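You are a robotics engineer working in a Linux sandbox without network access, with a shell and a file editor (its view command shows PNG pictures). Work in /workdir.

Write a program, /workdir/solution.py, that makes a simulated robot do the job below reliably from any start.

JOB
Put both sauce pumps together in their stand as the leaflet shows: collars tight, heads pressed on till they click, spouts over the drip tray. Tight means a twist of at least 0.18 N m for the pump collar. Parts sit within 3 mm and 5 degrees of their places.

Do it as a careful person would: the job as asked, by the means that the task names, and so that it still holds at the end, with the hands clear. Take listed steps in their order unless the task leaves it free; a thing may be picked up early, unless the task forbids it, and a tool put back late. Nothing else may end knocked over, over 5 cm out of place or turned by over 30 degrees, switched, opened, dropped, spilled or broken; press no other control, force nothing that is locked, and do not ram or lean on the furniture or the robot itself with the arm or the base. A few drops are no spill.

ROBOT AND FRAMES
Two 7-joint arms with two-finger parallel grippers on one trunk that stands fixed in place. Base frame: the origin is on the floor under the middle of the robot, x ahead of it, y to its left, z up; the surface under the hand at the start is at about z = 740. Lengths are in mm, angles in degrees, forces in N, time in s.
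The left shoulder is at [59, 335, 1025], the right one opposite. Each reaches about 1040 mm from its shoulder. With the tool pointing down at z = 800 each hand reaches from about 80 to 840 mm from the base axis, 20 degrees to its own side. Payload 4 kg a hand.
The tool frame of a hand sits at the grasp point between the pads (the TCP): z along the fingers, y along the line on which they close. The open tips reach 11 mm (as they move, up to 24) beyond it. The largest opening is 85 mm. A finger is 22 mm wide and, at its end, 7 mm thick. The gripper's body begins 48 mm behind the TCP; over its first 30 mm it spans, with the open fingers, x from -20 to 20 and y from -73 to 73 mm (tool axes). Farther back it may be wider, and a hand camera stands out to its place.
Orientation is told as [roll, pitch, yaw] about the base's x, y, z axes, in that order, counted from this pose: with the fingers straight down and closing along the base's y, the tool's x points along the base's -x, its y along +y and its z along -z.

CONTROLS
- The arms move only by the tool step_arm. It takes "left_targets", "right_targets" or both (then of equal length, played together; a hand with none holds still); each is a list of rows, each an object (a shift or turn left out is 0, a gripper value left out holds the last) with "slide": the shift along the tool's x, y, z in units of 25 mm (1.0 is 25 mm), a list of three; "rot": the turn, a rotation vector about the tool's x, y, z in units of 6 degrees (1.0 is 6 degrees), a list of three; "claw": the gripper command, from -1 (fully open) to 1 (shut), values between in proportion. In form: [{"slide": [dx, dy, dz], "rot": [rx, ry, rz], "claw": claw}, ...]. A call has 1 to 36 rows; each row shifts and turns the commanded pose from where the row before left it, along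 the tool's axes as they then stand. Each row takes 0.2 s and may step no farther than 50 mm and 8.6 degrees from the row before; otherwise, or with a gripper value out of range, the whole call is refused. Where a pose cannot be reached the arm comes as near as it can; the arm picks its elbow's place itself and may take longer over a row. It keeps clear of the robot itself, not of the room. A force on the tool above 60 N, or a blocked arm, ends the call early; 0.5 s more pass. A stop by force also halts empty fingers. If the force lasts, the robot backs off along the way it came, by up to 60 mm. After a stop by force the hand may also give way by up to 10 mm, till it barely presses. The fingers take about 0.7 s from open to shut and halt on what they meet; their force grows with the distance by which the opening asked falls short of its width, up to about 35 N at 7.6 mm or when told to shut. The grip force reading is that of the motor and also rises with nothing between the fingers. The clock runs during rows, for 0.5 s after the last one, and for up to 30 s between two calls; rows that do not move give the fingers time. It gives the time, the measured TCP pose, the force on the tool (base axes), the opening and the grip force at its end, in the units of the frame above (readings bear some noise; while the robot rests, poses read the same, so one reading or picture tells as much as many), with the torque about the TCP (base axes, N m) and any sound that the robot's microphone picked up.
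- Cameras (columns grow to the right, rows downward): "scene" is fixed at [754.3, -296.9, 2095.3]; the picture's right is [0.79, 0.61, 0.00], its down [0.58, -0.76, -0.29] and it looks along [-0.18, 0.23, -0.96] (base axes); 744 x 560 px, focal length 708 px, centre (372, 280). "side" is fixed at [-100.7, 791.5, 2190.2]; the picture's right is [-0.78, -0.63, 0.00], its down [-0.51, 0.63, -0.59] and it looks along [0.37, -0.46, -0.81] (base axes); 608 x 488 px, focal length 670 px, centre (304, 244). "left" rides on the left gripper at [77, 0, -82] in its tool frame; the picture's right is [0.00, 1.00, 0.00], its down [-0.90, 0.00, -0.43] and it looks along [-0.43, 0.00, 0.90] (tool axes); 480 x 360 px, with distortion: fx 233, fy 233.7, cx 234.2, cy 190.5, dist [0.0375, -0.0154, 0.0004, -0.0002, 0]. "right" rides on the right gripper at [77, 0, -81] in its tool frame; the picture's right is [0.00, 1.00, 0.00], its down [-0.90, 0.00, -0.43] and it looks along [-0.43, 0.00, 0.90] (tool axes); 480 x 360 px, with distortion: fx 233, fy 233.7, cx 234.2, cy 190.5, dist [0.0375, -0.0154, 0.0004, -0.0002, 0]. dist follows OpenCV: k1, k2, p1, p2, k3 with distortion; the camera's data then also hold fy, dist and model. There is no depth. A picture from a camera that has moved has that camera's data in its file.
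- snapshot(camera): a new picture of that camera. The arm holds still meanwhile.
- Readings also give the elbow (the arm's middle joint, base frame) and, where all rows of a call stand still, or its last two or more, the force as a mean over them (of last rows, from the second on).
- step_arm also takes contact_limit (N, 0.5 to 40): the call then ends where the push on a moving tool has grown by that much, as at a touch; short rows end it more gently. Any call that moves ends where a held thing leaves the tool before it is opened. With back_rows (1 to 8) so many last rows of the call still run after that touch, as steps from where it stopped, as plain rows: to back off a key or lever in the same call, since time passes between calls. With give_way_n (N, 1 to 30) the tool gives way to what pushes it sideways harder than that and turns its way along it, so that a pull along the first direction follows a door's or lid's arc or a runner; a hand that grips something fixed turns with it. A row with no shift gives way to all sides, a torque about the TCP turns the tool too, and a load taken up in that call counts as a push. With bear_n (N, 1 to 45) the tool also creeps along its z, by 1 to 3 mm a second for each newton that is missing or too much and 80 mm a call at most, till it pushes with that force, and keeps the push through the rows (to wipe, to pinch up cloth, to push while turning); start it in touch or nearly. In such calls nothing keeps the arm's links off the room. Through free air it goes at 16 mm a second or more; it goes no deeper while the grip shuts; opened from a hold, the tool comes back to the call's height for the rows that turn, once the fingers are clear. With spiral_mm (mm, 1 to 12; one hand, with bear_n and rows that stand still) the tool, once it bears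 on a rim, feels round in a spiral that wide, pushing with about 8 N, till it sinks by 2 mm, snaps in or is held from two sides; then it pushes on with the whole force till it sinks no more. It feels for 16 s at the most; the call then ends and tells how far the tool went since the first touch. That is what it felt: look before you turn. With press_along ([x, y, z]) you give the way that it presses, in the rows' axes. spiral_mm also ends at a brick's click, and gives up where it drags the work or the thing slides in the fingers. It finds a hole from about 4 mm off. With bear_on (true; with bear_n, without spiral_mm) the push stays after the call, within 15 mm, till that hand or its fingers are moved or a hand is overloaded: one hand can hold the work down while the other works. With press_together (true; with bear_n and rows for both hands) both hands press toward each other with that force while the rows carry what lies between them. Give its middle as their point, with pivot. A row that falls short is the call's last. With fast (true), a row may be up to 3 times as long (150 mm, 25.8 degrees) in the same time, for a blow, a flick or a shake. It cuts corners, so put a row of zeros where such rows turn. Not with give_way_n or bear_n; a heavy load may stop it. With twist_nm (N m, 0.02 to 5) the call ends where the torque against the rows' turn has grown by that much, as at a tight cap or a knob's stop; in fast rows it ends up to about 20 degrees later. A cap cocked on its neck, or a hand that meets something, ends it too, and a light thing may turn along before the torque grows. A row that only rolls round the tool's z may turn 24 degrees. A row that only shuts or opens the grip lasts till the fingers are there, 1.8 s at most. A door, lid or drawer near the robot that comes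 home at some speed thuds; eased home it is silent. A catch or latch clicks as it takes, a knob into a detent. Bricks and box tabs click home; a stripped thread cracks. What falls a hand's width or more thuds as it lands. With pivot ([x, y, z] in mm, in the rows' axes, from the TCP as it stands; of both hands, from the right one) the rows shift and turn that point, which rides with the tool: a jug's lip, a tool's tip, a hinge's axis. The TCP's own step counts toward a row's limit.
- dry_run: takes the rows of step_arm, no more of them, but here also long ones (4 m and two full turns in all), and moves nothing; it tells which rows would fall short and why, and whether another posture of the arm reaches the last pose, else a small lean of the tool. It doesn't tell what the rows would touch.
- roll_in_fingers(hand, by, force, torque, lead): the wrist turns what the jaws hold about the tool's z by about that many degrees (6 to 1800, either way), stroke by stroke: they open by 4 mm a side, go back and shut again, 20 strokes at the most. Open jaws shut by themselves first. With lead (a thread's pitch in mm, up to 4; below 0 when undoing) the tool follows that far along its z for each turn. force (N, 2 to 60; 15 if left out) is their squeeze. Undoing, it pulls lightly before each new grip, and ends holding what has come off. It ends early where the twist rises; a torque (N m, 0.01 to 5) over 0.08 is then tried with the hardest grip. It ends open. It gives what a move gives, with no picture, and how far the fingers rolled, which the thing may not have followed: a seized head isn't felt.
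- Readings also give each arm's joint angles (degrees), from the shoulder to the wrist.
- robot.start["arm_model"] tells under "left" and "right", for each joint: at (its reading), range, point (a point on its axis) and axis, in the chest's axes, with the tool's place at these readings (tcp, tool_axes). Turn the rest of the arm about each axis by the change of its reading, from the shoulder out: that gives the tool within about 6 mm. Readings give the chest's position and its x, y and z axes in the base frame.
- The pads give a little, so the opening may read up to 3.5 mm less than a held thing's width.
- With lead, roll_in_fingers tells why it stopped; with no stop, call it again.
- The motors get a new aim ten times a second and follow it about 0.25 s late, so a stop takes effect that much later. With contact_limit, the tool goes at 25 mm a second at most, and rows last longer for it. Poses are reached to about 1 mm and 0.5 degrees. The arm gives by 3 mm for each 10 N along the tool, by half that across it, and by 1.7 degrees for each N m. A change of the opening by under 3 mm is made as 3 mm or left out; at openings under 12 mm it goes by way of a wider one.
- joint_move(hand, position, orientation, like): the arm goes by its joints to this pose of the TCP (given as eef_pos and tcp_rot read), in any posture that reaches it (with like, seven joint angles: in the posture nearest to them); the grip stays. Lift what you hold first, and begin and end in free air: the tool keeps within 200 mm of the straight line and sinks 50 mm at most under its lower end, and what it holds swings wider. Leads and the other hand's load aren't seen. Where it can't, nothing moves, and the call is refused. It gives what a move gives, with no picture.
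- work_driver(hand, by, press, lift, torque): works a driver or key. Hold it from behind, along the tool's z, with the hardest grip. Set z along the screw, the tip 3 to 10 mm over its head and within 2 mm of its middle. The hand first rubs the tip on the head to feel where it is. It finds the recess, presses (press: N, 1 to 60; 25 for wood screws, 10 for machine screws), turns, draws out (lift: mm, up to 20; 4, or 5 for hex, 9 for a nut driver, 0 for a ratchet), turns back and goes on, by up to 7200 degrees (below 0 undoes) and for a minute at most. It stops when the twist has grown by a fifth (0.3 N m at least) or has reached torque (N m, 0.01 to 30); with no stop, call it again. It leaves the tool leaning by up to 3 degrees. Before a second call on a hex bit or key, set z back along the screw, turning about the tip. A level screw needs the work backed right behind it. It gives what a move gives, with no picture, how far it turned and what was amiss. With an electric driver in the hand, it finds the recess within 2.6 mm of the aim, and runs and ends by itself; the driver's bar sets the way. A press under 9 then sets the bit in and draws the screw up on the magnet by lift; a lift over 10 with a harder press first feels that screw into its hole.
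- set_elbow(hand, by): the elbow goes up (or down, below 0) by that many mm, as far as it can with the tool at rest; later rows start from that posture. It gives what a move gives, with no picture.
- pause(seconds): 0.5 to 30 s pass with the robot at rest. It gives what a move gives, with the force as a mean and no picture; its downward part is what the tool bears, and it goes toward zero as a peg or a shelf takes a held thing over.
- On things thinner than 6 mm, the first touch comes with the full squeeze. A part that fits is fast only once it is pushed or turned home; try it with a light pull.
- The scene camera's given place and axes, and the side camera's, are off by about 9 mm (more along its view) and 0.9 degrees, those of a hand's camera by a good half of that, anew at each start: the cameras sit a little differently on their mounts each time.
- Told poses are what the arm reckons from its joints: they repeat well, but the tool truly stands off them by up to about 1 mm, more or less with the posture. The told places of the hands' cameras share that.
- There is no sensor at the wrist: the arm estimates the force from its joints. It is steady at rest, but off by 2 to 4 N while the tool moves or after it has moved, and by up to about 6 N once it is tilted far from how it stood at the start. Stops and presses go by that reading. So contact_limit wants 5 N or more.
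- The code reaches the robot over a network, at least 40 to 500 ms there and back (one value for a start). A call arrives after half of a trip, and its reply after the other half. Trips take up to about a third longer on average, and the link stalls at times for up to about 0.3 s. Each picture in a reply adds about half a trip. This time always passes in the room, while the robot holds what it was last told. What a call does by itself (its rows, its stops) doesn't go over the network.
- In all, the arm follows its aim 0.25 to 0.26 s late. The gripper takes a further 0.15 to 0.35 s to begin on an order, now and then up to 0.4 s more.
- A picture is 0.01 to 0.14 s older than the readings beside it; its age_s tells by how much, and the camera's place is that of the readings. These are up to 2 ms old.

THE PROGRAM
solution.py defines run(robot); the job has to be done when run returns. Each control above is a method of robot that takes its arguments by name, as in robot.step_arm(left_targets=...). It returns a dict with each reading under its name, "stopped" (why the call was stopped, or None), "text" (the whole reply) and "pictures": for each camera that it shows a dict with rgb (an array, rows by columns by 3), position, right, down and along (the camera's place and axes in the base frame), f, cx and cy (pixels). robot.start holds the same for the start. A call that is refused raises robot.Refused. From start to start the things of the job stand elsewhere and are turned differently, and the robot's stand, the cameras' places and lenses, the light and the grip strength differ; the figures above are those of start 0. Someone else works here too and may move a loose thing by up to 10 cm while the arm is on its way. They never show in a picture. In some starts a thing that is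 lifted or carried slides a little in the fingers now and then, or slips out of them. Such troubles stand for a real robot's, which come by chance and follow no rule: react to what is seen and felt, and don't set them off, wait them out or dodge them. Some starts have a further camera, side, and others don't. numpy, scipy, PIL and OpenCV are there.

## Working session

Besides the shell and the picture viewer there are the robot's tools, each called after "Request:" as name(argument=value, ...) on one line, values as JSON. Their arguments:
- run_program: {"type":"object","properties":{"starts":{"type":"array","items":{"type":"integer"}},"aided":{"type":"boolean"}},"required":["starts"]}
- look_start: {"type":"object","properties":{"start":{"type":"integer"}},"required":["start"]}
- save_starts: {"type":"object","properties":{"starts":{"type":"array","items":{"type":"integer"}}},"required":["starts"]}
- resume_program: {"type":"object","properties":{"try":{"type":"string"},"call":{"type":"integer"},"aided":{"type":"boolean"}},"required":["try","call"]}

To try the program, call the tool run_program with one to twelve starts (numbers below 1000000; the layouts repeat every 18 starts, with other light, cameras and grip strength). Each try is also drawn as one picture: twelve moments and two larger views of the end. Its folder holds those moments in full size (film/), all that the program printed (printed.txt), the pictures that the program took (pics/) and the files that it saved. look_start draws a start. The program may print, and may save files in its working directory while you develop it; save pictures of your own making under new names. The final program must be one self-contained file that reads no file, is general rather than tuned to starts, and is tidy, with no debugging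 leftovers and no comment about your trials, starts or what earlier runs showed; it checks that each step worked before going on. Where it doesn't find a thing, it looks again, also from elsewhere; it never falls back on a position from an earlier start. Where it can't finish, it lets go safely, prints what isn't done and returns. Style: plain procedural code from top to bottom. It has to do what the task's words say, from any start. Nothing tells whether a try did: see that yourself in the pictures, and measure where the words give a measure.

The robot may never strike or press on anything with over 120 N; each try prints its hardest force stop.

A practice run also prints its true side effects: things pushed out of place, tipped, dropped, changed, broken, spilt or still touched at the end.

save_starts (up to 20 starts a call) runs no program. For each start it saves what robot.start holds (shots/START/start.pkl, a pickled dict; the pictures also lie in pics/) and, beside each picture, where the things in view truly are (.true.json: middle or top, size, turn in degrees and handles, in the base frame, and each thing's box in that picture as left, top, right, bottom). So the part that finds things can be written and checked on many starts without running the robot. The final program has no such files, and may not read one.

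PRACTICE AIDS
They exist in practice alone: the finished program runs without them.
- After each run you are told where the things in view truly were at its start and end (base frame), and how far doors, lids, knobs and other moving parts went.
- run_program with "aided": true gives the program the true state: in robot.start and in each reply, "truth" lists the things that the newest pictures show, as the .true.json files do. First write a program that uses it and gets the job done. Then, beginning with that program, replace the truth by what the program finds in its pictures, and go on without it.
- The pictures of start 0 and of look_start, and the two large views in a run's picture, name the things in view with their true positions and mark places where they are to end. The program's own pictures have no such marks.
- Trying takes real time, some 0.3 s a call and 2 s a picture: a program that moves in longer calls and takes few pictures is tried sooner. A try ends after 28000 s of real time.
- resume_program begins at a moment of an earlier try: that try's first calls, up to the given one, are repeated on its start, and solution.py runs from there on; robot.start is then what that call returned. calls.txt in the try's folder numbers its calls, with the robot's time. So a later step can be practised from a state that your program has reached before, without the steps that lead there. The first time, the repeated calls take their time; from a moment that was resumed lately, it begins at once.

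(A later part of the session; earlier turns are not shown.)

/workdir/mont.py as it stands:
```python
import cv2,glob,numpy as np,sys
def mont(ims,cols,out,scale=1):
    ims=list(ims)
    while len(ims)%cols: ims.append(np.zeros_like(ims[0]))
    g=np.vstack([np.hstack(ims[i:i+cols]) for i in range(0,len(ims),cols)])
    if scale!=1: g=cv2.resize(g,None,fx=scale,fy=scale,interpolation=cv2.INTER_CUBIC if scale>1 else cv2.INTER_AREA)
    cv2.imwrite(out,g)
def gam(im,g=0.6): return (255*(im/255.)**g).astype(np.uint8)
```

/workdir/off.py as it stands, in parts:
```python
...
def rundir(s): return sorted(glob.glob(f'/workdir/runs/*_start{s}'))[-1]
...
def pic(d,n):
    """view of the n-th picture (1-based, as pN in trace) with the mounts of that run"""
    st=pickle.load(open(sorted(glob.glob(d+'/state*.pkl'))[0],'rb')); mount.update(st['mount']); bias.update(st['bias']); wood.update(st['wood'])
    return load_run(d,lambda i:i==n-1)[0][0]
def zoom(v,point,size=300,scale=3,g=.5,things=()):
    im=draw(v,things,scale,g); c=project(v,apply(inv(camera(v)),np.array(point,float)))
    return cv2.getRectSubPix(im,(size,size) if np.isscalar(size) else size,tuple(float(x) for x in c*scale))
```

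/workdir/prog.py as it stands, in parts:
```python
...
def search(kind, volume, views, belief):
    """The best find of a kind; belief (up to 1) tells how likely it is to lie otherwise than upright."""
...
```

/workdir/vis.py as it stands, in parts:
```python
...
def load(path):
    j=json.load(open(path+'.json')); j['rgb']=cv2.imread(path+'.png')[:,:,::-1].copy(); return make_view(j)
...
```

```bash
cd /workdir && cat > t33.py <<'E'
from off import *
import re
ims=[]
for s in (108,111,114,115,116,119):
    d=rundir(s); st=pickle.load(open(sorted(glob.glob(d+'/state*.pkl'),key=lambda f:int(re.findall(r'state(\d+)',f)[0]))[-1],'rb'))
    ls=[l for l in open(d+'/trace.txt') if 'refit True tray' in l]
    n=int(re.search(r'p(\d+)',ls[-1])[1]); v=pic(d,n); q=[q for q in v['truth'] if q['name']=='drip tray'][0]
    ims.append(zoom(v,q['centre'],(440,330),2.5,.8))
cv2.imwrite('v/a.png',np.vstack([np.hstack(ims[:3]),np.hstack(ims[3:])]))
E
rm -f v/a.png; python t33.py
```

```text
(no output)
```

View /workdir/v/a.png

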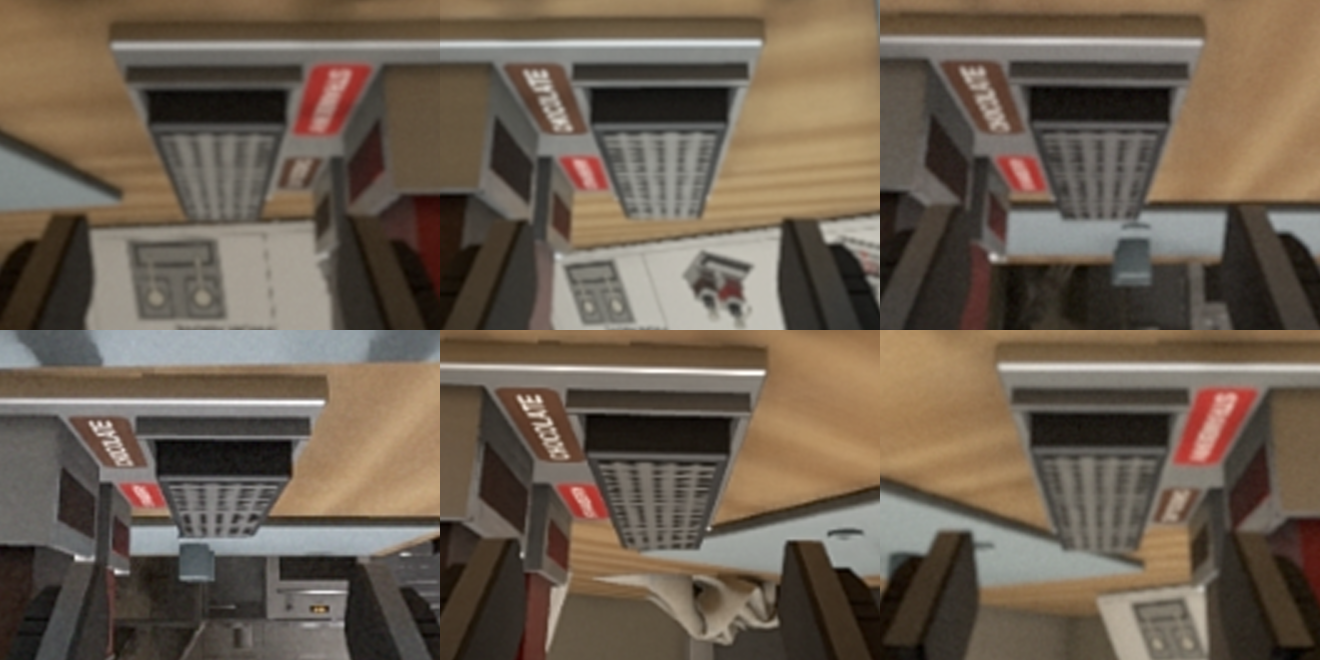

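```bash
cd /workdir && wc -l src/*.py && cat src/a_base.py src/b_arm.py
```

```text
   74 src/a_base.py
  109 src/b_arm.py
  173 src/c_shape.py
  177 src/d_see.py
  280 src/e_find.py
  311 src/f_plan.py
  509 src/g_job.py
 1633 total
"""Assembles the two sauce pumps in their stand, in the order of the leaflet.

Parts are found and measured by fitting their outlines to pictures of the hand cameras.
Lengths are in mm, angles in degrees; a pose is a 4 x 4 matrix in the base frame.
"""
import itertools

import cv2
import numpy as np
from scipy.spatial import cKDTree
from scipy.spatial.transform import Rotation

X, Y, Z = np.eye(3)
inv = np.linalg.inv
norm = np.linalg.norm

HANDS = ('left', 'right')
SIDE = {'left': 1, 'right': -1}
OTHER = {'left': 'right', 'right': 'left'}
TABLE = 740.0


class GiveUp(Exception):
    pass


# ---------------------------------------------------------------- poses

def unit(v):
    return v / (norm(v, axis=-1, keepdims=True) + 1e-12)


def shift(x=0.0, y=0.0, z=0.0):
    T = np.eye(4)
    T[:3, 3] = x, y, z
    return T


def turn(axis, degrees):
    T = np.eye(4)
    T[:3, :3] = cv2.Rodrigues(np.radians(degrees) * np.asarray(axis, float))[0]
    return T


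def frame(x_axis, z_axis, origin):
    T = shift(*origin)
    T[:3, :3] = np.stack([x_axis, np.cross(z_axis, x_axis), z_axis], 1)
    return T


def nudge(d):
    """The pose of a small motion: three shifts, then a rotation vector in degrees."""
    return shift(*d[:3]) @ turn(d[3:], 1)


def motion(T):
    """The inverse of nudge."""
    return np.r_[T[:3, 3], Rotation.from_matrix(T[:3, :3]).as_rotvec(degrees=True)]


def apply(T, points):
    return points @ T[:3, :3].T + T[:3, 3]


def angle(a, b):
    return np.degrees(np.arccos(np.clip((unit(a) * unit(b)).sum(-1), -1, 1)))


def lattice(*ranges):
    return np.array(list(itertools.product(*ranges)), float)


DOWN = turn(Y, 180)

# ---------------------------------------------------------------- arms

robot = None
reading = {}    # the newest readings
aim = {}        # the pose that each hand has been told to take
replies = []    # the text of every reply
bias = {hand: np.eye(4) for hand in HANDS}      # how each arm stands off its told poses


def call(name, **arguments):
    reading.update(getattr(robot, name)(**arguments))
    replies.append(reading['text'])
    return reading


def tool(hand):
    T = shift(*reading[hand + '_eef_pos'])
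    T[:3, :3] = Rotation.from_euler('xyz', reading[hand + '_tcp_rot'], degrees=True).as_matrix()
    return bias[hand] @ T @ DOWN


def forearm(hand, point, along):
    """Wrist, stretch of the arm and direction of the forearm, with the elbow up."""
    shoulder = np.array([59, 335 * SIDE[hand], 1025])
    wrist = point - 309.5 * along
    stretch = norm(wrist - shoulder, axis=-1, keepdims=True)
    out = (wrist - shoulder) / stretch
    ahead = np.minimum((421 ** 2 - 314.5 ** 2 + stretch ** 2) / (2 * stretch), 420)
    elbow = shoulder + ahead * out + np.sqrt(421 ** 2 - ahead ** 2) * unit(Z - out[..., 2:] * out)
    return wrist, stretch[..., 0], unit(wrist - elbow)


def wrist_roll(hand, T):
    direction = forearm(hand, T[..., :3, 3], T[..., :3, 2])[2]
    x, y = (direction * T[..., :3, 0]).sum(-1), (direction * T[..., :3, 1]).sum(-1)
    return (90 - np.degrees(np.arctan2(-x, y))) % 360 - 180


def pose_with_roll(hand, point, along, roll):
    hinge = unit(np.cross(forearm(hand, point, along)[2], along))
    return frame(hinge, along, point) @ turn(Z, roll + 90)


def rows_through(start, poses, step=40.0, swing=8.0):
    rows = []
    for goal in poses:
        d = motion(inv(start) @ goal)
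        count = int(max(1, np.ceil(norm(d[:3]) / step), np.ceil(norm(d[3:]) / swing)))
        for i in range(count):
            slide = d[:3] @ turn(d[3:], i / count)[:3, :3] / count
            rows.append({'slide': (slide / 25).tolist(), 'rot': (d[3:] / count / 6).tolist()})
        start = goal
    return rows


def move(hand, *poses, step=40.0, **options):
    """Goes through the poses on straight lines; returns why the arm stopped early, or None."""
    rows = rows_through(aim[hand], poses, step) + [{}]
    for i in range(0, len(rows), 36):
        stopped = call('step_arm', **{hand + '_targets': rows[i:i + 36]}, **options)['stopped']
        if stopped:
            break
    error = motion(inv(poses[-1]) @ tool(hand))
    if stopped or 'bear_n' in options or norm(error[:3]) > 3 or norm(error[3:]) > 2:
        aim[hand] = tool(hand)
    else:
        aim[hand] = poses[-1] @ nudge(0.3 * error)
    return stopped


def set_fingers(hand, width):
    call('step_arm', **{hand + '_targets': [{'claw': float(np.clip(1 - 2 * width / 85, -1, 1))}, {}]})
    return reading[hand + '_width']


def sweep(hand, start, goal, roll=None):
    """Poses on the straight way to a goal, turning the way round that the wrist allows; roll is its angle at the start."""
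    rolls = wrist_roll(hand, start), wrist_roll(hand, goal)
    if roll is not None:
        rolls = rolls[0] + 360 * round((roll - rolls[0]) / 360), rolls[1]
    count = int(1 + max(norm(goal[:3, 3] - start[:3, 3]) / 34, abs(rolls[1] - rolls[0]) / 6.5,
                        angle(start[:3, 2], goal[:3, 2]) / 5))
    return [pose_with_roll(hand, start[:3, 3] * (1 - t) + goal[:3, 3] * t,
                           unit(start[:3, 2] * (1 - t) + goal[:3, 2] * t), rolls[0] * (1 - t) + rolls[1] * t)
            for t in np.arange(1, count + 1) / count]


def strain(hand, T):
    """How near each of the poses lies to the limits of the arm; infinite beyond them."""
    _, stretch, direction = forearm(hand, T[..., :3, 3], T[..., :3, 2])
    bend, roll = angle(direction, T[..., :3, 2]), abs(wrist_roll(hand, T))
    over = np.array([(stretch - 680) / 25, (bend - 85) / 10, (35 - bend) / 12, (roll - 100) / 25])
    within = (280 < stretch) & (stretch < 728) & (bend < 106) & (roll < 160)
    return np.where(within, (over.clip(0) ** 2).sum(0) + roll / 200, np.inf)


def in_reach(hand, poses):
    rows = rows_through(aim[hand], poses, 5000, 360)
    return 'fall short' not in robot.dry_run(**{hand + '_targets': rows})['text']


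def keep_elbow_up(hand):
    T = tool(hand)
    wrist, _, direction = forearm(hand, T[:3, 3], T[:3, 2])
    off = np.array(reading[hand + '_elbow']) - (wrist - 314.5 * direction)
    if norm(off) > 70 or off[1] * SIDE[hand] > 40:
        call('set_elbow', hand=hand, by=max(-off[2], 0) + 10)
        aim[hand] = tool(hand)
```

```bash
cd /workdir && cat src/c_shape.py src/d_see.py
```

```text
# ---------------------------------------------------------------- shapes

def box(width, depth, bottom, top, x=0.0, y=0.0, edges='tbs', hole=None):
    """A solid; edges names those that show in pictures: top, bottom, sides."""
    return dict(T=shift(x, y, (bottom + top) / 2), half=np.array([width, depth, top - bottom]) / 2,
                round=False, edges=edges, hole=hole)


def rod(radius, bottom, top, x=0.0, y=0.0, edges='tbs', hole=None):
    return dict(box(2 * radius, 2 * radius, bottom, top, x, y, edges, hole), round=True)


def pipe(radius, start, end):
    start, end = np.array(start, float), np.array(end, float)
    return dict(rod(radius, 0, norm(end - start), edges='s'), T=frame(X, unit(end - start), (start + end) / 2))


def rectangle(width, depth, z, x, y):
    return box(width, depth, z, z, x, y, 't')


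def line(a, b, gap):
    count = max(2, int(norm(b - a) / gap))
    return a + np.outer(np.arange(count) + 0.5, b - a) / count, np.tile(unit(b - a), (count, 1))


def creases(solid, gap):
    """Points on the sharp edges of a solid, with the directions of these edges."""
    a, b, c = solid['half']
    levels = [z for z, name in ((c, 't'), (-c, 'b')) if name in solid['edges']]
    pieces = []
    if solid['round']:
        t = np.linspace(0, 2 * np.pi, max(12, int(2 * np.pi * a / gap)), endpoint=False)
        ring = np.c_[np.cos(t), np.sin(t), 0 * t]
        pieces += [(a * ring + z * Z, np.cross(Z, ring)) for z in levels]
    else:
        corners = np.array([[a, b, 0], [-a, b, 0], [-a, -b, 0], [a, -b, 0]])
        for i, corner in enumerate(corners):
            pieces += [line(corner + z * Z, corners[i - 1] + z * Z, gap) for z in levels]
            if 's' in solid['edges']:
                pieces.append(line(corner - c * Z, corner + c * Z, gap))
    return [(apply(solid['T'], p), t @ solid['T'][:3, :3].T) for p, t in pieces]


def filling(solid, gap, inset):
    """A lattice of points through a solid, kept back from its outer faces by inset."""
    half = np.maximum(solid['half'] - inset, 0)
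    steps = [np.linspace(-h, h, 1 + int(np.ceil(2 * h / gap))) for h in half]
    points = np.stack(np.meshgrid(*steps), -1).reshape(-1, 3)
    if solid['round']:
        points[:, :2] *= (abs(points[:, :2]).max(1) / (norm(points[:, :2], axis=1) + 1e-9))[:, None]
    points = apply(solid['T'], points)
    if solid['hole']:
        hole = solid['hole']
        local = abs(apply(inv(hole['T']), points)) / (hole['half'] + 1e-6)
        across = norm(local[:, :2], axis=1) if hole['round'] else local[:, :2].max(1)
        points = points[(across >= 1) | (local[:, 2] > 1)]
    return points


def spread(points, count=60):
    """So many of the points, each as far as can be from those before it."""
    chosen, distance = [0], np.inf
    while len(chosen) < count:
        distance = np.minimum(distance, norm(points - points[chosen[-1]], axis=1))
        chosen.append(distance.argmax())
    return points[chosen]


def shape(solids, gap=2.0, ball=False):
    holes = [s['hole'] or box(0, 0, 0, 0) for s in solids]
    pieces = [piece for s in solids for q in (s, s['hole']) if q for piece in creases(q, gap)]
    both = solids + holes
    inside = np.vstack([filling(s, max(3, s['half'].max() / 12), 2) for s in solids])
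    whole = np.vstack([filling(s, max(5, s['half'].max() / 7), 0) for s in solids])
    return dict(solids=solids, gap=gap, ball=ball, creases=pieces,
                into=inv(np.array([s['T'] for s in both])), half=np.array([s['half'] for s in both]),
                round=np.array([s['round'] for s in both]),
                inside=spread(inside), bulk=whole, middle=whole.mean(0),
                corners=np.vstack([apply(s['T'], s['half'] * lattice(*[(-1, 1)] * 3)) for s in solids]))


def hidden(model, points, eye):
    """Which points the model hides from the eye; both are given in the model's frame."""
    count = len(model['solids'])
    half = (model['half'] + np.repeat([-0.08, 0.08], count)[:, None]).clip(0)[:, None]
    p = points @ model['into'][:, :3, :3].transpose(0, 2, 1) + model['into'][:, None, :3, 3]
    d = (model['into'][:, :3, :3] @ eye + model['into'][:, :3, 3])[:, None] - p + 1e-9
    near, far = -p / d - half / abs(d), -p / d + half / abs(d)
    a = d[..., 0] ** 2 + d[..., 1] ** 2
    b = (p[..., 0] * d[..., 0] + p[..., 1] * d[..., 1]) / a
    root = np.sqrt((b * b - (p[..., 0] ** 2 + p[..., 1] ** 2 - half[..., 0] ** 2) / a).clip(0))
    circle = model['round'][:, None]
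    enter = np.maximum(np.where(circle, -b - root, np.maximum(near[..., 0], near[..., 1])), near[..., 2]).clip(0)
    leave = np.minimum(np.where(circle, -b + root, np.minimum(far[..., 0], far[..., 1])), far[..., 2]).clip(None, 1)
    in_hole = np.minimum(leave[:count], leave[count:]) - np.maximum(enter[:count], enter[count:])
    return (leave[:count] - enter[:count] - in_hole.clip(0) > 1e-4).any(0)


def clearance(model, points):
    """How far each of the points, given in the model's frame, lies outside it; holes count as filled."""
    count = len(model['solids'])
    p = abs(points @ model['into'][:count, :3, :3].transpose(0, 2, 1) + model['into'][:count, None, :3, 3])
    p[model['round'][:count], :, :2] = norm(p[model['round'][:count], :, :2], axis=2, keepdims=True) * [1, 0]
    p -= model['half'][:count, None]
    return (norm(p.clip(0), axis=2) + p.max(2).clip(None, 0)).min(0)


def outline(model, eye):
    """The model's edges as the eye sees them: points and directions."""
    if model['ball']:
        along = unit(eye)
        facing = frame(unit(np.cross(along, X + 0.01 * Y)), along, (0, 0, 0))
        return creases(dict(rod(7, 0, 0, edges='t'), T=facing), 1.5)[0]
    pieces = list(model['creases'])
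    for solid, into in zip(model['solids'], model['into']):
        if solid['round'] and 's' in solid['edges']:
            radius, _, half = solid['half']
            x, y, _ = apply(into, eye)
            for sign in (1, -1):
                t = np.arctan2(y, x) + sign * np.arccos(min(1, radius / np.hypot(x, y)))
                ends = apply(solid['T'], np.array([[radius * np.cos(t), radius * np.sin(t), z] for z in (-half, half)]))
                pieces.append(line(*ends, model['gap']))
    points, directions = (np.vstack(column) for column in zip(*pieces))
    seen = ~hidden(model, points, eye)
    return points[seen], directions[seen]


def fingertip(width):
    """How far the fingers reach beyond the TCP."""
    return np.sqrt(57.5 ** 2 - (np.clip(width, 0, 86) / 2 - 5.5) ** 2) - 33


def gripper(shut, opened):
    """The space that the hand takes while its fingers go between two openings; the first nine boxes show in its pictures."""
    tip, inner, outer = fingertip(shut), shut / 2, opened / 2
    back = fingertip(opened)
    fingers = [box(across, outer + out - inner + inward, rear, front, y=side * (outer + out + inner - inward) / 2)
               for across, inward, out, rear, front in ((22, 0, 7, back - 7, tip), (22, 0, 13, back - 38, tip - 7),
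                                                        (39, np.clip(inner - 7, 0, 8), 15, back - 55, tip - 38),
                                                        (27, 0, 31, back - 68, tip - 44))
               for side in (1, -1)]
    return fingers + [box(39, 2 * min(outer + 48, 73), -95, back - 68), box(76, 88, -150, -85),
                      box(26, 60, -120, -76, x=-45), box(62, 34, -112, -73, x=69),
                      box(135, 100, -180, -143, x=18), box(104, 104, -370, -150)]


POCKET_X, POCKET_Y, TRAY_Y = 48.0, 37.2, -53.8
JAR = shape([box(54, 74, 0, 78, hole=box(48.7, 69.5, 3, 78))], 3)
SHAPE = {
    'stand': shape([box(181, 163.6, 0, 8.3, edges='t'), rectangle(155.3, 46.5, 12.2, 0, TRAY_Y),
                    box(159.3, 51.4, 8.3, 12.2, 0, TRAY_Y, '', box(151.4, 42.7, 8.3, 12.2, 0, TRAY_Y, 'b'))] +
                   [s for x in (-POCKET_X, POCKET_X) for s in (
                       box(66.1, 86, 8.3, 45, x, POCKET_Y, hole=box(56.2, 76, 8.3, 45, x, POCKET_Y, 'b')),
                       rectangle(59.7, 79.5, 45, x, POCKET_Y), rectangle(65.1, 16.9, 8.4, x, -16.9))], 4),
    'strawberry jar': JAR,
    'chocolate jar': JAR,
    'lid': shape([box(47, 67, 0, 6), box(58, 78, 6, 8.3, edges='tb'), rod(15.6, 8.3, 24, hole=rod(12, 0, 24))]),
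    'barrel': shape([rod(10.9, 0, 85), rod(15, 85, 93, hole=rod(8.7, 85, 93, edges='t'))]),
    'ball': shape([rod(6, -5, 5, edges='')], ball=True),
    'plunger': shape([rod(6.4, 0, 13), rod(5.8, 13, 62.8, edges='s'), rod(13.5, 62.8, 66.5),
                      rod(5.6, 66.5, 91), rod(4, 91, 102)]),
    'collar': shape([rod(21, 0, 26.6, hole=rod(7, 0, 26.6, edges='t'))]),
    'head': shape([rod(11.7, 0, 22), rod(17, 22, 26.3), pipe(3.8, (0, -11.7, 17), (0, -83.6, 14.3)),
                   pipe(3.8, (0, -83.6, 14.3), (0, -85.5, 4.2))]),
    'tray': shape([box(149.3, 39.8, 0, 17)], 3),
}
for hand in HANDS:
    out = 65 * SIDE[hand]
    SHAPE[hand + ' mat'] = shape([box(328, 207, 0, 10, edges='t'), rod(9, 10, 14, 15, -out, 't', rod(6, 10, 14, 15, -out, 't')),
                                  rod(16, 10, 38, 15, out, 'ts', rod(12, 10, 38, 15, out, 't')),
                                  rod(12.5, 10, 38, 15, 0, 'ts', rod(8, 10, 38, 15, 0, 't'))], 3)

# ---------------------------------------------------------------- pictures

mount = {}      # each hand camera's pose in its tool frame


def make_view(picture, hand, tool_pose, width):
    K = np.array([[picture['f'], 0, picture['cx']], [0, picture.get('fy', picture['f']), picture['cy']], [0, 0, 1]])
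    rgb = np.asarray(picture['rgb'], np.uint8)
    maps = cv2.initUndistortRectifyMap(K, np.array(picture.get('dist', np.zeros(5)), float), None, K,
                                       rgb.shape[1::-1], cv2.CV_32FC1)
    rgb = cv2.remap(rgb, *maps, cv2.INTER_CUBIC, borderMode=cv2.BORDER_REPLICATE)
    smooth = cv2.GaussianBlur(rgb.astype(np.float32), (0, 0), 0.6)
    mixed = smooth @ np.array([[0.33, 0.8, 0.4], [0.34, -0.8, 0.4], [0.33, 0, -0.8]], np.float32)
    gx, gy = cv2.Scharr(mixed, -1, 1, 0, scale=1 / 32), cv2.Scharr(mixed, -1, 0, 1, scale=1 / 32)
    tensor = np.dstack([(gx * gx).sum(2), (gx * gy).sum(2), (gy * gy).sum(2)])
    tensor /= (cv2.GaussianBlur(smooth.mean(2), (0, 0), 8)[..., None] + 30) ** 2
    told = shift(*picture['position'])
    told[:3, :3] = Rotation.from_matrix(np.array([picture[k] for k in ('right', 'down', 'along')]).T).as_matrix()
    mount.setdefault(hand, inv(tool_pose) @ told)
    lines = np.dstack([tensor[..., 0] - tensor[..., 2], 2 * tensor[..., 1]])
    lines = cv2.GaussianBlur(lines / (norm(lines, axis=2, keepdims=True) + 0.03 ** 2), (0, 0), 1.0)
    return dict(hand=hand, K=K, own=np.eye(4), tool=tool_pose, rgb=rgb, tensor=tensor, lines=lines,
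                fingers=shape(gripper(width, width + 1)[:9], 1000))


def camera(view):
    return view['tool'] @ mount[view['hand']] @ view['own']


def project(view, points):
    """Pixels of points given in the camera's frame."""
    K = view['K']
    return points[..., :2] / np.maximum(points[..., 2:], 1) * [K[0, 0], K[1, 1]] + K[:2, 2]


def sample(image, pixels, how=cv2.INTER_LINEAR):
    return cv2.remap(image, pixels.astype(np.float32), None, how)


def body(kind, pose):
    return dict(kind=kind, T=pose, edges=0)


def middle(thing):
    return apply(thing['T'], SHAPE[thing['kind']]['middle'])


def bulk(thing):
    return apply(thing['T'], SHAPE[thing['kind']]['bulk'])


def visible_edges(view, thing, others=()):
    """The thing's edge points that the view shows: in its own frame, as pixels, and their normals there."""
    cam = camera(view)
    relative = inv(cam) @ thing['T']
    points, directions = outline(SHAPE[thing['kind']], inv(relative)[:3, 3])
    pixels = project(view, apply(relative, points))
    keep = (pixels > 4).all(1) & (pixels < np.array(view['rgb'].shape[1::-1]) - 5).all(1)
    covers = [(view['fingers'], view['tool'])] + [(SHAPE[o['kind']], o['T']) for o in others if o is not thing]
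    for model, pose in covers:
        if keep.any():
            keep[keep] = ~hidden(model, apply(inv(pose) @ thing['T'], points[keep]), apply(inv(pose), cam[:3, 3]))
    keep = np.flatnonzero(keep)
    keep = keep[np.sort(np.unique(np.rint(pixels[keep] / 1.4) @ [1, 1000], return_index=True)[1])]
    points, pixels = points[keep], pixels[keep]
    along = unit(project(view, apply(relative, points + 0.1 * directions[keep])) - pixels)
    return points, pixels, along[:, ::-1] * [1, -1]


def match_edges(view, pixels, normals, blur):
    """For each pixel, how far along its normal the picture has an edge, and how surely."""
    steps = np.arange(-int(3 * blur + 2), int(3 * blur + 2) + 0.1, 0.5)
    J = sample(view['tensor'], pixels[:, None] + steps[:, None] * normals[:, None], cv2.INTER_CUBIC)
    nx, ny = normals[:, :1], normals[:, 1:]
    across = J[..., 0] * nx ** 2 + 2 * J[..., 1] * nx * ny + J[..., 2] * ny ** 2
    strength = (across - 4 * (J[..., 0] + J[..., 2] - across)).clip(0)[:, 1:-1]
    g = np.sqrt(across.clip(1e-9))
    a, b, c = g[:, :-2], g[:, 1:-1], g[:, 2:]
    peak = (b > a) & (b >= c)
    place = steps[1:-1] + np.where(peak, 0.25 * (a - c) / np.minimum(a - 2 * b + c, -1e-9), 0)
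    weight = peak * strength / (strength + 0.02 ** 2) * np.exp(-0.5 * (place / blur) ** 2)
    total = weight.sum(1)
    return (weight * place).sum(1) / (total + 1e-9), total


def edge_equations(view, thing, others, blur):
    """Pixel errors of a thing's edges, their weights, and how they change as the thing or the camera moves."""
    points, pixels, normals = visible_edges(view, thing, others)
    if len(points) < 5:
        return np.zeros(0), np.zeros(0), np.zeros((0, 6)), np.zeros((0, 6))
    errors, sureness = match_edges(view, pixels, normals, blur)
    relative = inv(camera(view)) @ thing['T']
    seen = apply(relative, points)
    g = normals * view['K'].diagonal()[:2] / seen[:, 2:]
    g = np.c_[g, -(g * seen[:, :2]).sum(1) / seen[:, 2]]
    h = g @ relative[:3, :3]
    return (errors, sureness, np.c_[h, np.radians(np.cross(points, h))], -np.c_[g, np.radians(np.cross(seen, g))])


def fit(thing, views, blurs, slack, others=(), home=None, about=None):
    """Moves a thing onto its edges in the views and returns the share of its outline that they bear out.

    slack tells how far (mm and degrees, in the frame about) it is expected to lie from the pose home.
    """
    home = thing['T'] if home is None else home
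    M = inv(shift(*middle(thing)) if about is None else about) @ thing['T']
    carry = np.block([[M[:3, :3], np.radians(np.cross(M[:3, 3], M[:3, :3], axisb=0).T)], [np.zeros((3, 3)), M[:3, :3]]])
    prior = carry.T @ np.diag(1 / np.array(slack, float) ** 2) @ carry
    support = 0.0
    for blur in blurs:
        errors, sureness, J, _ = (np.concatenate(c) for c in zip(*(edge_equations(v, thing, others, blur) for v in views)))
        if len(errors) < 8:
            return 0.0
        weights = sureness / (sureness + 0.15) / (0.6 + 0.3 * blur) ** 2
        pull = J.T @ (weights * errors) + prior @ motion(inv(thing['T']) @ home)
        thing['T'] = thing['T'] @ nudge(np.linalg.solve(J.T @ (J * weights[:, None]) + prior, pull))
        support, thing['edges'] = np.minimum(sureness, 1).mean(), len(errors)
    return support


def shifted_pixels(view, points, shifts):
    """Pixels (shift, point) of points in the base frame under each of the shifts."""
    into = view['K'] @ inv(camera(view))[:3]
    a, b = (points @ into[:, :3].T + into[:, 3]).astype(np.float32), (shifts @ into[:, :3].T).astype(np.float32)
    depth = np.maximum(a[:, 2] + b[:, 2:], 1)
    return cv2.merge([(a[:, i] + b[:, i:i + 1]) / depth for i in (0, 1)])


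def edge_scores(thing, views, shifts, others=(), most=70):
    """How well the thing's edges lie along those of the views, under each of the shifts."""
    total, count = np.zeros(len(shifts)), 20
    for view in views:
        points, _, normals = visible_edges(view, thing, others)
        if len(points) > 5:
            every = 1 + len(points) // most
            points, (nx, ny) = points[::every], normals[::every].T
            lines = sample(view['lines'], shifted_pixels(view, apply(thing['T'], points), shifts))
            total += lines.reshape(len(shifts), -1) @ np.c_[nx * nx - ny * ny, 2 * nx * ny].ravel().astype(np.float32)
            count += len(points)
    return total / count


def calibrate(views, stand):
    """Fits the stand together with the cameras' mounts, the arms' biases and each view's own small error."""
    homes = [stand['T']] + [mount[hand] for hand in HANDS] + [np.eye(4)] * (2 + len(views))
    poses = homes[:5] + [view['own'] for view in views]
    told = [view['tool'] for view in views]
    slacks = [(20, 20, 0.5, 0.2, 0.2, 5)] + [(4, 4, 8, 0.4, 0.4, 0.4)] * 2 + [(1, 1, 0.5, 0.01, 0.01, 0.01)] * 2
    prior = 1 / np.ravel(slacks + [(0.4, 0.4, 0.4, 0.06, 0.06, 0.06)] * len(views)) ** 2
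    for blur in (1, 1, 1, 0.7, 0.7, 0.7):
        A = np.diag(prior)
        b = prior * np.concatenate([motion(inv(pose) @ home) for pose, home in zip(poses, homes)])
        for i, view in enumerate(views, 5):
            errors, sureness, by_stand, by_camera = edge_equations(view, stand, (), blur)
            weights = sureness / (sureness + 0.15) / (1 + 0.5 * blur) ** 2
            J = np.c_[by_stand, by_camera, -by_stand[:, :3] @ stand['T'][:3, :3].T, 0 * by_stand[:, 3:], by_camera]
            side = HANDS.index(view['hand'])
            at = (6 * np.array([[0], [1 + side], [3 + side], [i]]) + np.arange(6)).ravel()
            A[np.ix_(at, at)] += J.T @ (J * weights[:, None])
            b[at] += J.T @ (weights * errors)
        poses = [pose @ nudge(d) for pose, d in zip(poses, np.linalg.solve(A, b).reshape(-1, 6))]
        stand['T'] = poses[0]
        mount.update(zip(HANDS, poses[1:3]))
        bias.update(zip(HANDS, poses[3:5]))
        for view, T, own in zip(views, told, poses[5:]):
            view.update(tool=bias[view['hand']] @ T, own=own)


def spot(stand, view):
    """Where a view that may be well off its told place shows the stand: the support and the pose."""
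    shifts = lattice(np.arange(-24, 25, 2), np.arange(-24, 25, 2), np.arange(-10, 11, 5))
    tries = []
    for yaw in (-2, 0, 2):
        seen = body('stand', stand['T'] @ turn(Z, yaw))
        seen['T'] = shift(*shifts[edge_scores(seen, [view], shifts, most=200).argmax()]) @ seen['T']
        tries.append((fit(seen, [view], (2, 1.5, 1.5, 1, 1, 1, 0.7, 0.7), (5, 5, 5, 0.6, 0.6, 2)), seen['T']))
    return max(tries, key=lambda t: t[0])
```

```bash
cd /workdir && cat src/e_find.py
```

```text
# ---------------------------------------------------------------- colours

# Each material's red against green, blue against green and brightness, as logarithms and
# relative to the wood of the table; then the spreads of the three.
PAINTS = {
    'wood': [(0, 0, 0, 0.04, 0.07, 0.4)],
    'mat': [(-0.32, 0.38, 0, 0.022, 0.022, 0.45)],
    'grey': [(-0.235, 0.335, -0.3, 0.022, 0.025, 0.9), (-0.235, 0.33, -1.7, 0.06, 0.06, 0.5)],
    'cream': [(-0.21, 0.28, 0.25, 0.025, 0.03, 0.45)],
    'red': [(1.3, 0.35, -1.9, 0.45, 0.25, 0.7), (0.3, 0.33, -0.7, 0.3, 0.07, 0.5)],
    'brown': [(0.33, -0.08, -1.5, 0.14, 0.12, 0.6), (-0.03, 0.2, -0.8, 0.1, 0.07, 0.4)],
    'blue': [(-0.75, 0.85, -0.5, 0.22, 0.2, 0.5)],
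}
wood = {}       # the table's colour in each camera
backdrop = []   # views of the table with the parts left out


def balance_white(view):
    light = np.log(view['rgb'][:230:2, ::2].reshape(-1, 3) + 4.0)
    red, green, blue = light.T
    light = light[(red - green > 0.1) & (green - blue > 0.25) & (green > 3.6)]
    wood[view['hand']] = np.median(light - light[:, 1:2], 0) + np.median(light[:, 1])


def leave_out(view, solids):
    """Marks the pixels of these solids, given by their corners in the base frame, as showing nothing."""
    free = np.ones_like(paints(view)['any'])
    for corners in apply(inv(camera(view)), solids).reshape(-1, 8, 3):
        if corners[:, 2].max() > 20:
            cv2.fillConvexPoly(free, cv2.convexHull(np.int32(project(view, corners) / 2)), 0)
    return dict(view, paints={name: free * share for name, share in paints(view).items()})


def paints(view):
    """For each material, how likely each pixel shows it (at half size); 'any' is 0 where the hand is in the way."""
    if 'paints' not in view:
        light = np.log(cv2.pyrDown(view['rgb'].astype(np.float32)) + 4) - wood[view['hand']]
        tint = light @ np.array([[1, 0, 0], [-1, -1, 1], [0, 1, 0]])
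        likely = {name: sum((1 + (((tint - row[:3]) / row[3:]) ** 2).sum(2) / 4) ** -4 / np.prod(row[3:]) for row in rows)
                  for name, rows in PAINTS.items()}
        share = {name: (p / sum(likely.values())).astype(np.float32) for name, p in likely.items()}
        share.update(any=np.ones_like(share['red']), ground=share['wood'] + share['mat'],
                     pale=share['grey'] + share['cream'] + 0.4 * share['brown'])
        share['any'][:3] = 0
        view['paints'] = {name: share[name] * share['any'] for name in ('any', 'ground', 'mat', 'red', 'brown', 'blue', 'pale')}
        view.update(leave_out(view, apply(view['tool'], view['fingers']['corners'])))
    return view['paints']


def paint_share(views, paint, points, shifts):
    """For each shift and point, the share of the views that show this material there."""
    found, seen = np.zeros((len(shifts), len(points)), np.float32), 0.2
    for view in views:
        pixels = shifted_pixels(view, points, shifts) / 2
        found = found + sample(paints(view)[paint], pixels)
        seen = seen + sample(paints(view)['any'], pixels)
    return found / seen


# ---------------------------------------------------------------- finding things

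# Each kind's material, the turn about its z that changes nothing, and the ways it can lie (turns about x and y).
KINDS = {
    'stand': ('pale', 360, [(0, 0)]),
    'left mat': ('mat', 360, [(0, 0)]),
    'right mat': ('mat', 360, [(0, 0)]),
    'strawberry jar': ('red', 180, [(0, 0), (90, 0), (0, 90), (180, 0)]),
    'chocolate jar': ('brown', 180, [(0, 0), (90, 0), (0, 90), (180, 0)]),
    'tray': ('pale', 180, [(0, 0), (90, 0), (180, 0)]),
    'lid': ('pale', 180, [(0, 0), (180, 0)]),
    'head': ('pale', 360, [(0, 0), (180, 0), (0, 76), (0, -76)]),
    'barrel': ('pale', 0, [(0, 0), (87, 0), (180, 0)]),
    'collar': ('pale', 0, [(0, 0), (90, 0), (180, 0)]),
    'plunger': ('pale', 0, [(0, 0), (84, 0)]),
    'ball': ('blue', 0, [(0, 0)]),
}
FLAT = ('stand', 'left mat', 'right mat')
things = []     # all that has been found, the stand first; a part that is in its place has 'placed'
BLURS = (1.5, 1.5, 1, 1, 0.7, 0.7)
FLUSH = (2, 2, 0.05, 0.02, 0.02, 2)     # the slack of a thing whose height is known and that stands straight
CELL, CORNER, FAR_CORNER = 5.0, np.array([180, -570, TABLE + 5]), (870, 540)    # the grid over the table


def resting(kind, rest):
    """The pose of a thing that lies in this way with its middle over the origin."""
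    thing = body(kind, turn(X, rest[0]) @ turn(Y, rest[1]))
    return shift(*-middle(thing)[:2], -bulk(thing)[:, 2].min()) @ thing['T']


def surroundings(thing):
    """Points within a thing, and points just beside it as seen from above."""
    inside = apply(thing['T'], SHAPE[thing['kind']]['inside'])
    points = np.vstack([bulk(thing)[::3] + 11 * turn(Z, a)[:3, 0] for a in range(0, 360, 45)])
    points = points[cKDTree(bulk(thing)[:, :2]).query(points[:, :2])[0] > 8]
    return inside, spread(points)


def guesses(kind, rest, volume, count):
    """The poses at which the form of a kind best fills a volume of its material."""
    found = []
    margin = 44
    padded = np.pad(volume, ((0, 0), (margin, margin), (margin, margin)))
    layers, rows, columns = volume.shape
    pose = resting(kind, rest)
    inside, beside = surroundings(body(kind, pose))
    period = KINDS[kind][1] if rest[0] % 180 == rest[1] == 0 else 360
    radius = min(norm(inside[:, :2], axis=1).max(), 110)
    yaws = np.linspace(0, period, 1 + int(np.radians(period) * radius / 7), endpoint=False)
    for yaw in range(-10, 11, 2) if 'mat' in kind else yaws:
        score = np.zeros((rows, columns), np.float32)
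        for points, weight in ((inside, 1 / 60), (beside, -0.6 / 60)):
            cells = np.rint(apply(turn(Z, yaw), points) / CELL).astype(int) + [margin, margin, 0]
            score += weight * sum(padded[min(k, layers - 1), i:i + rows, j:j + columns] for i, j, k in cells)
        for i, j in np.argwhere((score >= cv2.dilate(score, np.ones((5, 5)))) & (score > max(0.15, 0.4 * score.max()))):
            found.append((score[i, j], shift(*CORNER + CELL * np.array([i, j, 0])) @ turn(Z, yaw) @ pose))
    kept, forms = [], []
    for _, pose in sorted(found, key=lambda f: -f[0])[:30 * count]:
        form = apply(pose, SHAPE[kind]['inside'])
        if len(kept) < count and all(norm(form - other, axis=1).mean() > 13 for other in forms):
            kept.append(body(kind, pose))
            forms.append(form)
    return kept


def showing(views, thing, most=4):
    """The views that show the thing best."""
    points = apply(thing['T'], SHAPE[thing['kind']]['inside'])
    shares = [sample(paints(v)['any'], shifted_pixels(v, points, np.zeros((1, 3))) / 2).mean() for v in views]
    worth = [share / norm(camera(v)[:3, 3] - points.mean(0)) for share, v in zip(shares, views)]
    return [views[i] for i in np.argsort(worth)[::-1][:most] if shares[i] > 0.3]


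def colour_match(thing, views):
    inside, beside = (paint_share(views, KINDS[thing['kind']][0], p, np.zeros((1, 3))).mean() for p in surroundings(thing))
    return inside - 0.5 * beside


def overlap(thing, others):
    """Whether the thing would lie within one of the others or within the table."""
    points = apply(thing['T'], SHAPE[thing['kind']]['inside'])
    return points[:, 2].min() < TABLE - 4 or any(
        (clearance(SHAPE[o['kind']], apply(inv(o['T']), points)) < 0).mean() > 0.35 for o in others if o is not thing)


def turned(thing, rotation):
    """The thing turned about its middle by a rotation vector of the base frame."""
    return body(thing['kind'], shift(*middle(thing)) @ turn(rotation, 1) @ shift(*-middle(thing)) @ thing['T'])


def on_table(T):
    return frame(unit(T[:3, 0] * [1, 1, 0]), Z, (T[0, 3], T[1, 3], TABLE))


def ground(points):
    """The height of the table, or of a mat or the stand's base on it, under each of the points."""
    heights = np.full(len(points), TABLE)
    for thing in things:
        if thing['kind'] in FLAT:
            half = SHAPE[thing['kind']]['half'][0]
            heights[(abs(apply(inv(thing['T']), points)[:, :2]) < half[:2]).all(1)] = TABLE + 2 * half[2]
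    return heights


def fit_loose(thing, views, slack, others):
    """Fits a loose thing. Where it can, it rests on the table or a mat, and level unless it lies across a mat's edge."""
    kind, support = thing['kind'], fit(thing, views, BLURS, slack, others)
    up = thing['T'][2, :3]
    level = turned(thing, np.degrees(np.cross(thing['T'][:3, :3] @ np.rint(up), Z)))
    heights, under = bulk(level)[:, 2] - bulk(level)[:, 2].min(), ground(bulk(level))
    base = under.min() if kind == 'head' else ground(middle(level)[None])
    flat = (abs(up).max() if KINDS[kind][1] == 180 else abs(up[2])) > 0.99 and (base + heights + 1 > under).all()
    rested = level if flat and kind != 'ball' else body(kind, thing['T'])
    lowest = middle(rested)[None] - 7 * Z if kind == 'ball' else bulk(rested)
    height, ray = (lowest[:, 2] - ground(lowest)).min(), middle(rested) - camera(views[0])[:3, 3]
    if abs(height) < 9:
        rested['T'] = shift(*-height * ray / ray[2]) @ rested['T']
        resting_support = fit(rested, views, BLURS[1:], FLUSH if flat else (2, 2, 0.1, 1, 1, 2), others)
        if resting_support > support - 0.15:
            thing.update(rested)
            return resting_support
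    return support - 0.1


def neighbours(thing, reach):
    return [t for t in things if t is not thing and norm(middle(t) - middle(thing)) < reach]


def settle(tries, views, reach=9):
    """Of rough poses of a thing, the one that the views bear out best after a fit."""
    shifts = lattice(np.linspace(-reach, reach, 11), np.linspace(-reach, reach, 11), (-5, 0, 5))
    ranked = []
    for thing in tries:
        scores = edge_scores(thing, showing(views, thing), shifts)
        ranked.append((scores.max(), body(thing['kind'], shift(*shifts[scores.argmax()]) @ thing['T'])))
    best = dict(score=0, edges=0)
    for _, thing in sorted(ranked, key=lambda r: -r[0])[:4]:
        seen_in, near = showing(views, thing), neighbours(thing, 150)
        if not seen_in:
            continue
        if thing['kind'] in FLAT:
            support = fit(thing, seen_in, BLURS, (4, 4, 0.3, 0.05, 0.05, 4), near, on_table(thing['T']))
        else:
            support = fit_loose(thing, seen_in, (4, 4, 4, 4, 4, 4), near)
        before = paint_share(backdrop, KINDS[thing['kind']][0], surroundings(thing)[0], np.zeros((1, 3))).mean()
        thing['score'] = 0 if overlap(thing, near) else support + 0.3 * colour_match(thing, seen_in) - 0.5 * before
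        best = max(best, thing, key=lambda t: t['score'])
    return best


def wobbles(thing, size):
    """The thing turned both ways and, unless it always lies flat, tilted to six sides."""
    if thing['kind'] in FLAT:
        return [turned(thing, a * Z) for a in np.linspace(-size, size, 10) / 3]
    return [turned(thing, size * axis) for axis in [turn(Z, a)[:3, 0] for a in range(0, 360, 60)] + [Z / 2, -Z / 2]]


def polish(best, views):
    for _ in range(3):
        better = settle(wobbles(best, 7), views, 6) if best['score'] else best
        if better['score'] < best['score'] + 0.03:
            break
        best = better
    return best


def disc(size):
    return cv2.getStructuringElement(cv2.MORPH_ELLIPSE, (size, size))


def paint_volume(views, paint, layers=22):
    """The share of a material in a grid over the table: layers, then x, then y."""
    rows, columns = (np.arange(a, b, CELL) for a, b in zip(CORNER, FAR_CORNER))
    shifts = lattice(CORNER[2] + CELL * np.arange(layers), rows, [0])[:, [1, 2, 0]]
    return paint_share(views, paint, lattice([0], columns, [0]), shifts).reshape(layers, len(rows), -1)


def footprints(shape_of_map):
    """A map of the table with 1 where a known thing stands."""
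    covered = np.zeros(shape_of_map, np.uint8)
    for other in things:
        if 'mat' not in other['kind']:
            cv2.fillConvexPoly(covered, cv2.convexHull(np.int32(np.rint((bulk(other) - CORNER)[:, 1::-1] / CELL))), 1)
    return covered


def table_edges(views):
    """The grid cells of the table's near, right and left edges."""
    bare = paint_volume(views, 'ground', 1)[0] > 0.6
    near = np.argmax(bare.mean(1) > 0.4)
    across = np.flatnonzero(np.convolve(bare[near:near + 80].mean(0) > 0.4, np.ones(7), 'same') > 3.5)
    return near, across[0], across[-1]


def clutter_map(views):
    """Where something big that is no part of the job stands on the table."""
    bare = np.max([paint_volume([v], 'ground', 1)[0] for v in views], 0) > 0.5
    covered = np.uint8(~bare & (cv2.dilate(footprints(bare.shape), disc(5)) == 0))
    return covered & cv2.dilate(cv2.morphologyEx(covered, cv2.MORPH_OPEN, disc(19)), disc(11))


def search(kind, volume, views, belief):
    """The best find of a kind; belief (up to 1) tells how likely it is to lie otherwise than upright."""
    def worth(thing):
        return thing['score'] and max(thing['score'] - 0.45, 0.001) * thing['edges'] ** 0.5 * (1 if thing['T'][2, 2] > 0.7 else belief)

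    volume = volume * (1 - footprints(volume.shape[1:]))
    if 'mat' in kind:
        volume *= SIDE[kind.split()[0]] * np.arange(CORNER[1], FAR_CORNER[1], CELL) > 0
    upright, *fallen = KINDS[kind][2]
    tries = guesses(kind, upright, volume, 6 if kind in FLAT else 40)
    best = settle(tries, views)
    if best['score'] < 0.8 and kind != 'ball':
        tilted = [t for thing in tries[:8] for t in wobbles(thing, 22 if kind == 'collar' else 13)]
        best = max(best, settle(tilted, views), key=worth)
    best = polish(best, views)
    for rest in fallen:
        if best['score'] - 0.45 < 0.6 * belief:
            best = max(best, polish(settle(guesses(kind, rest, volume, 10), views), views), key=worth)
    return best
```

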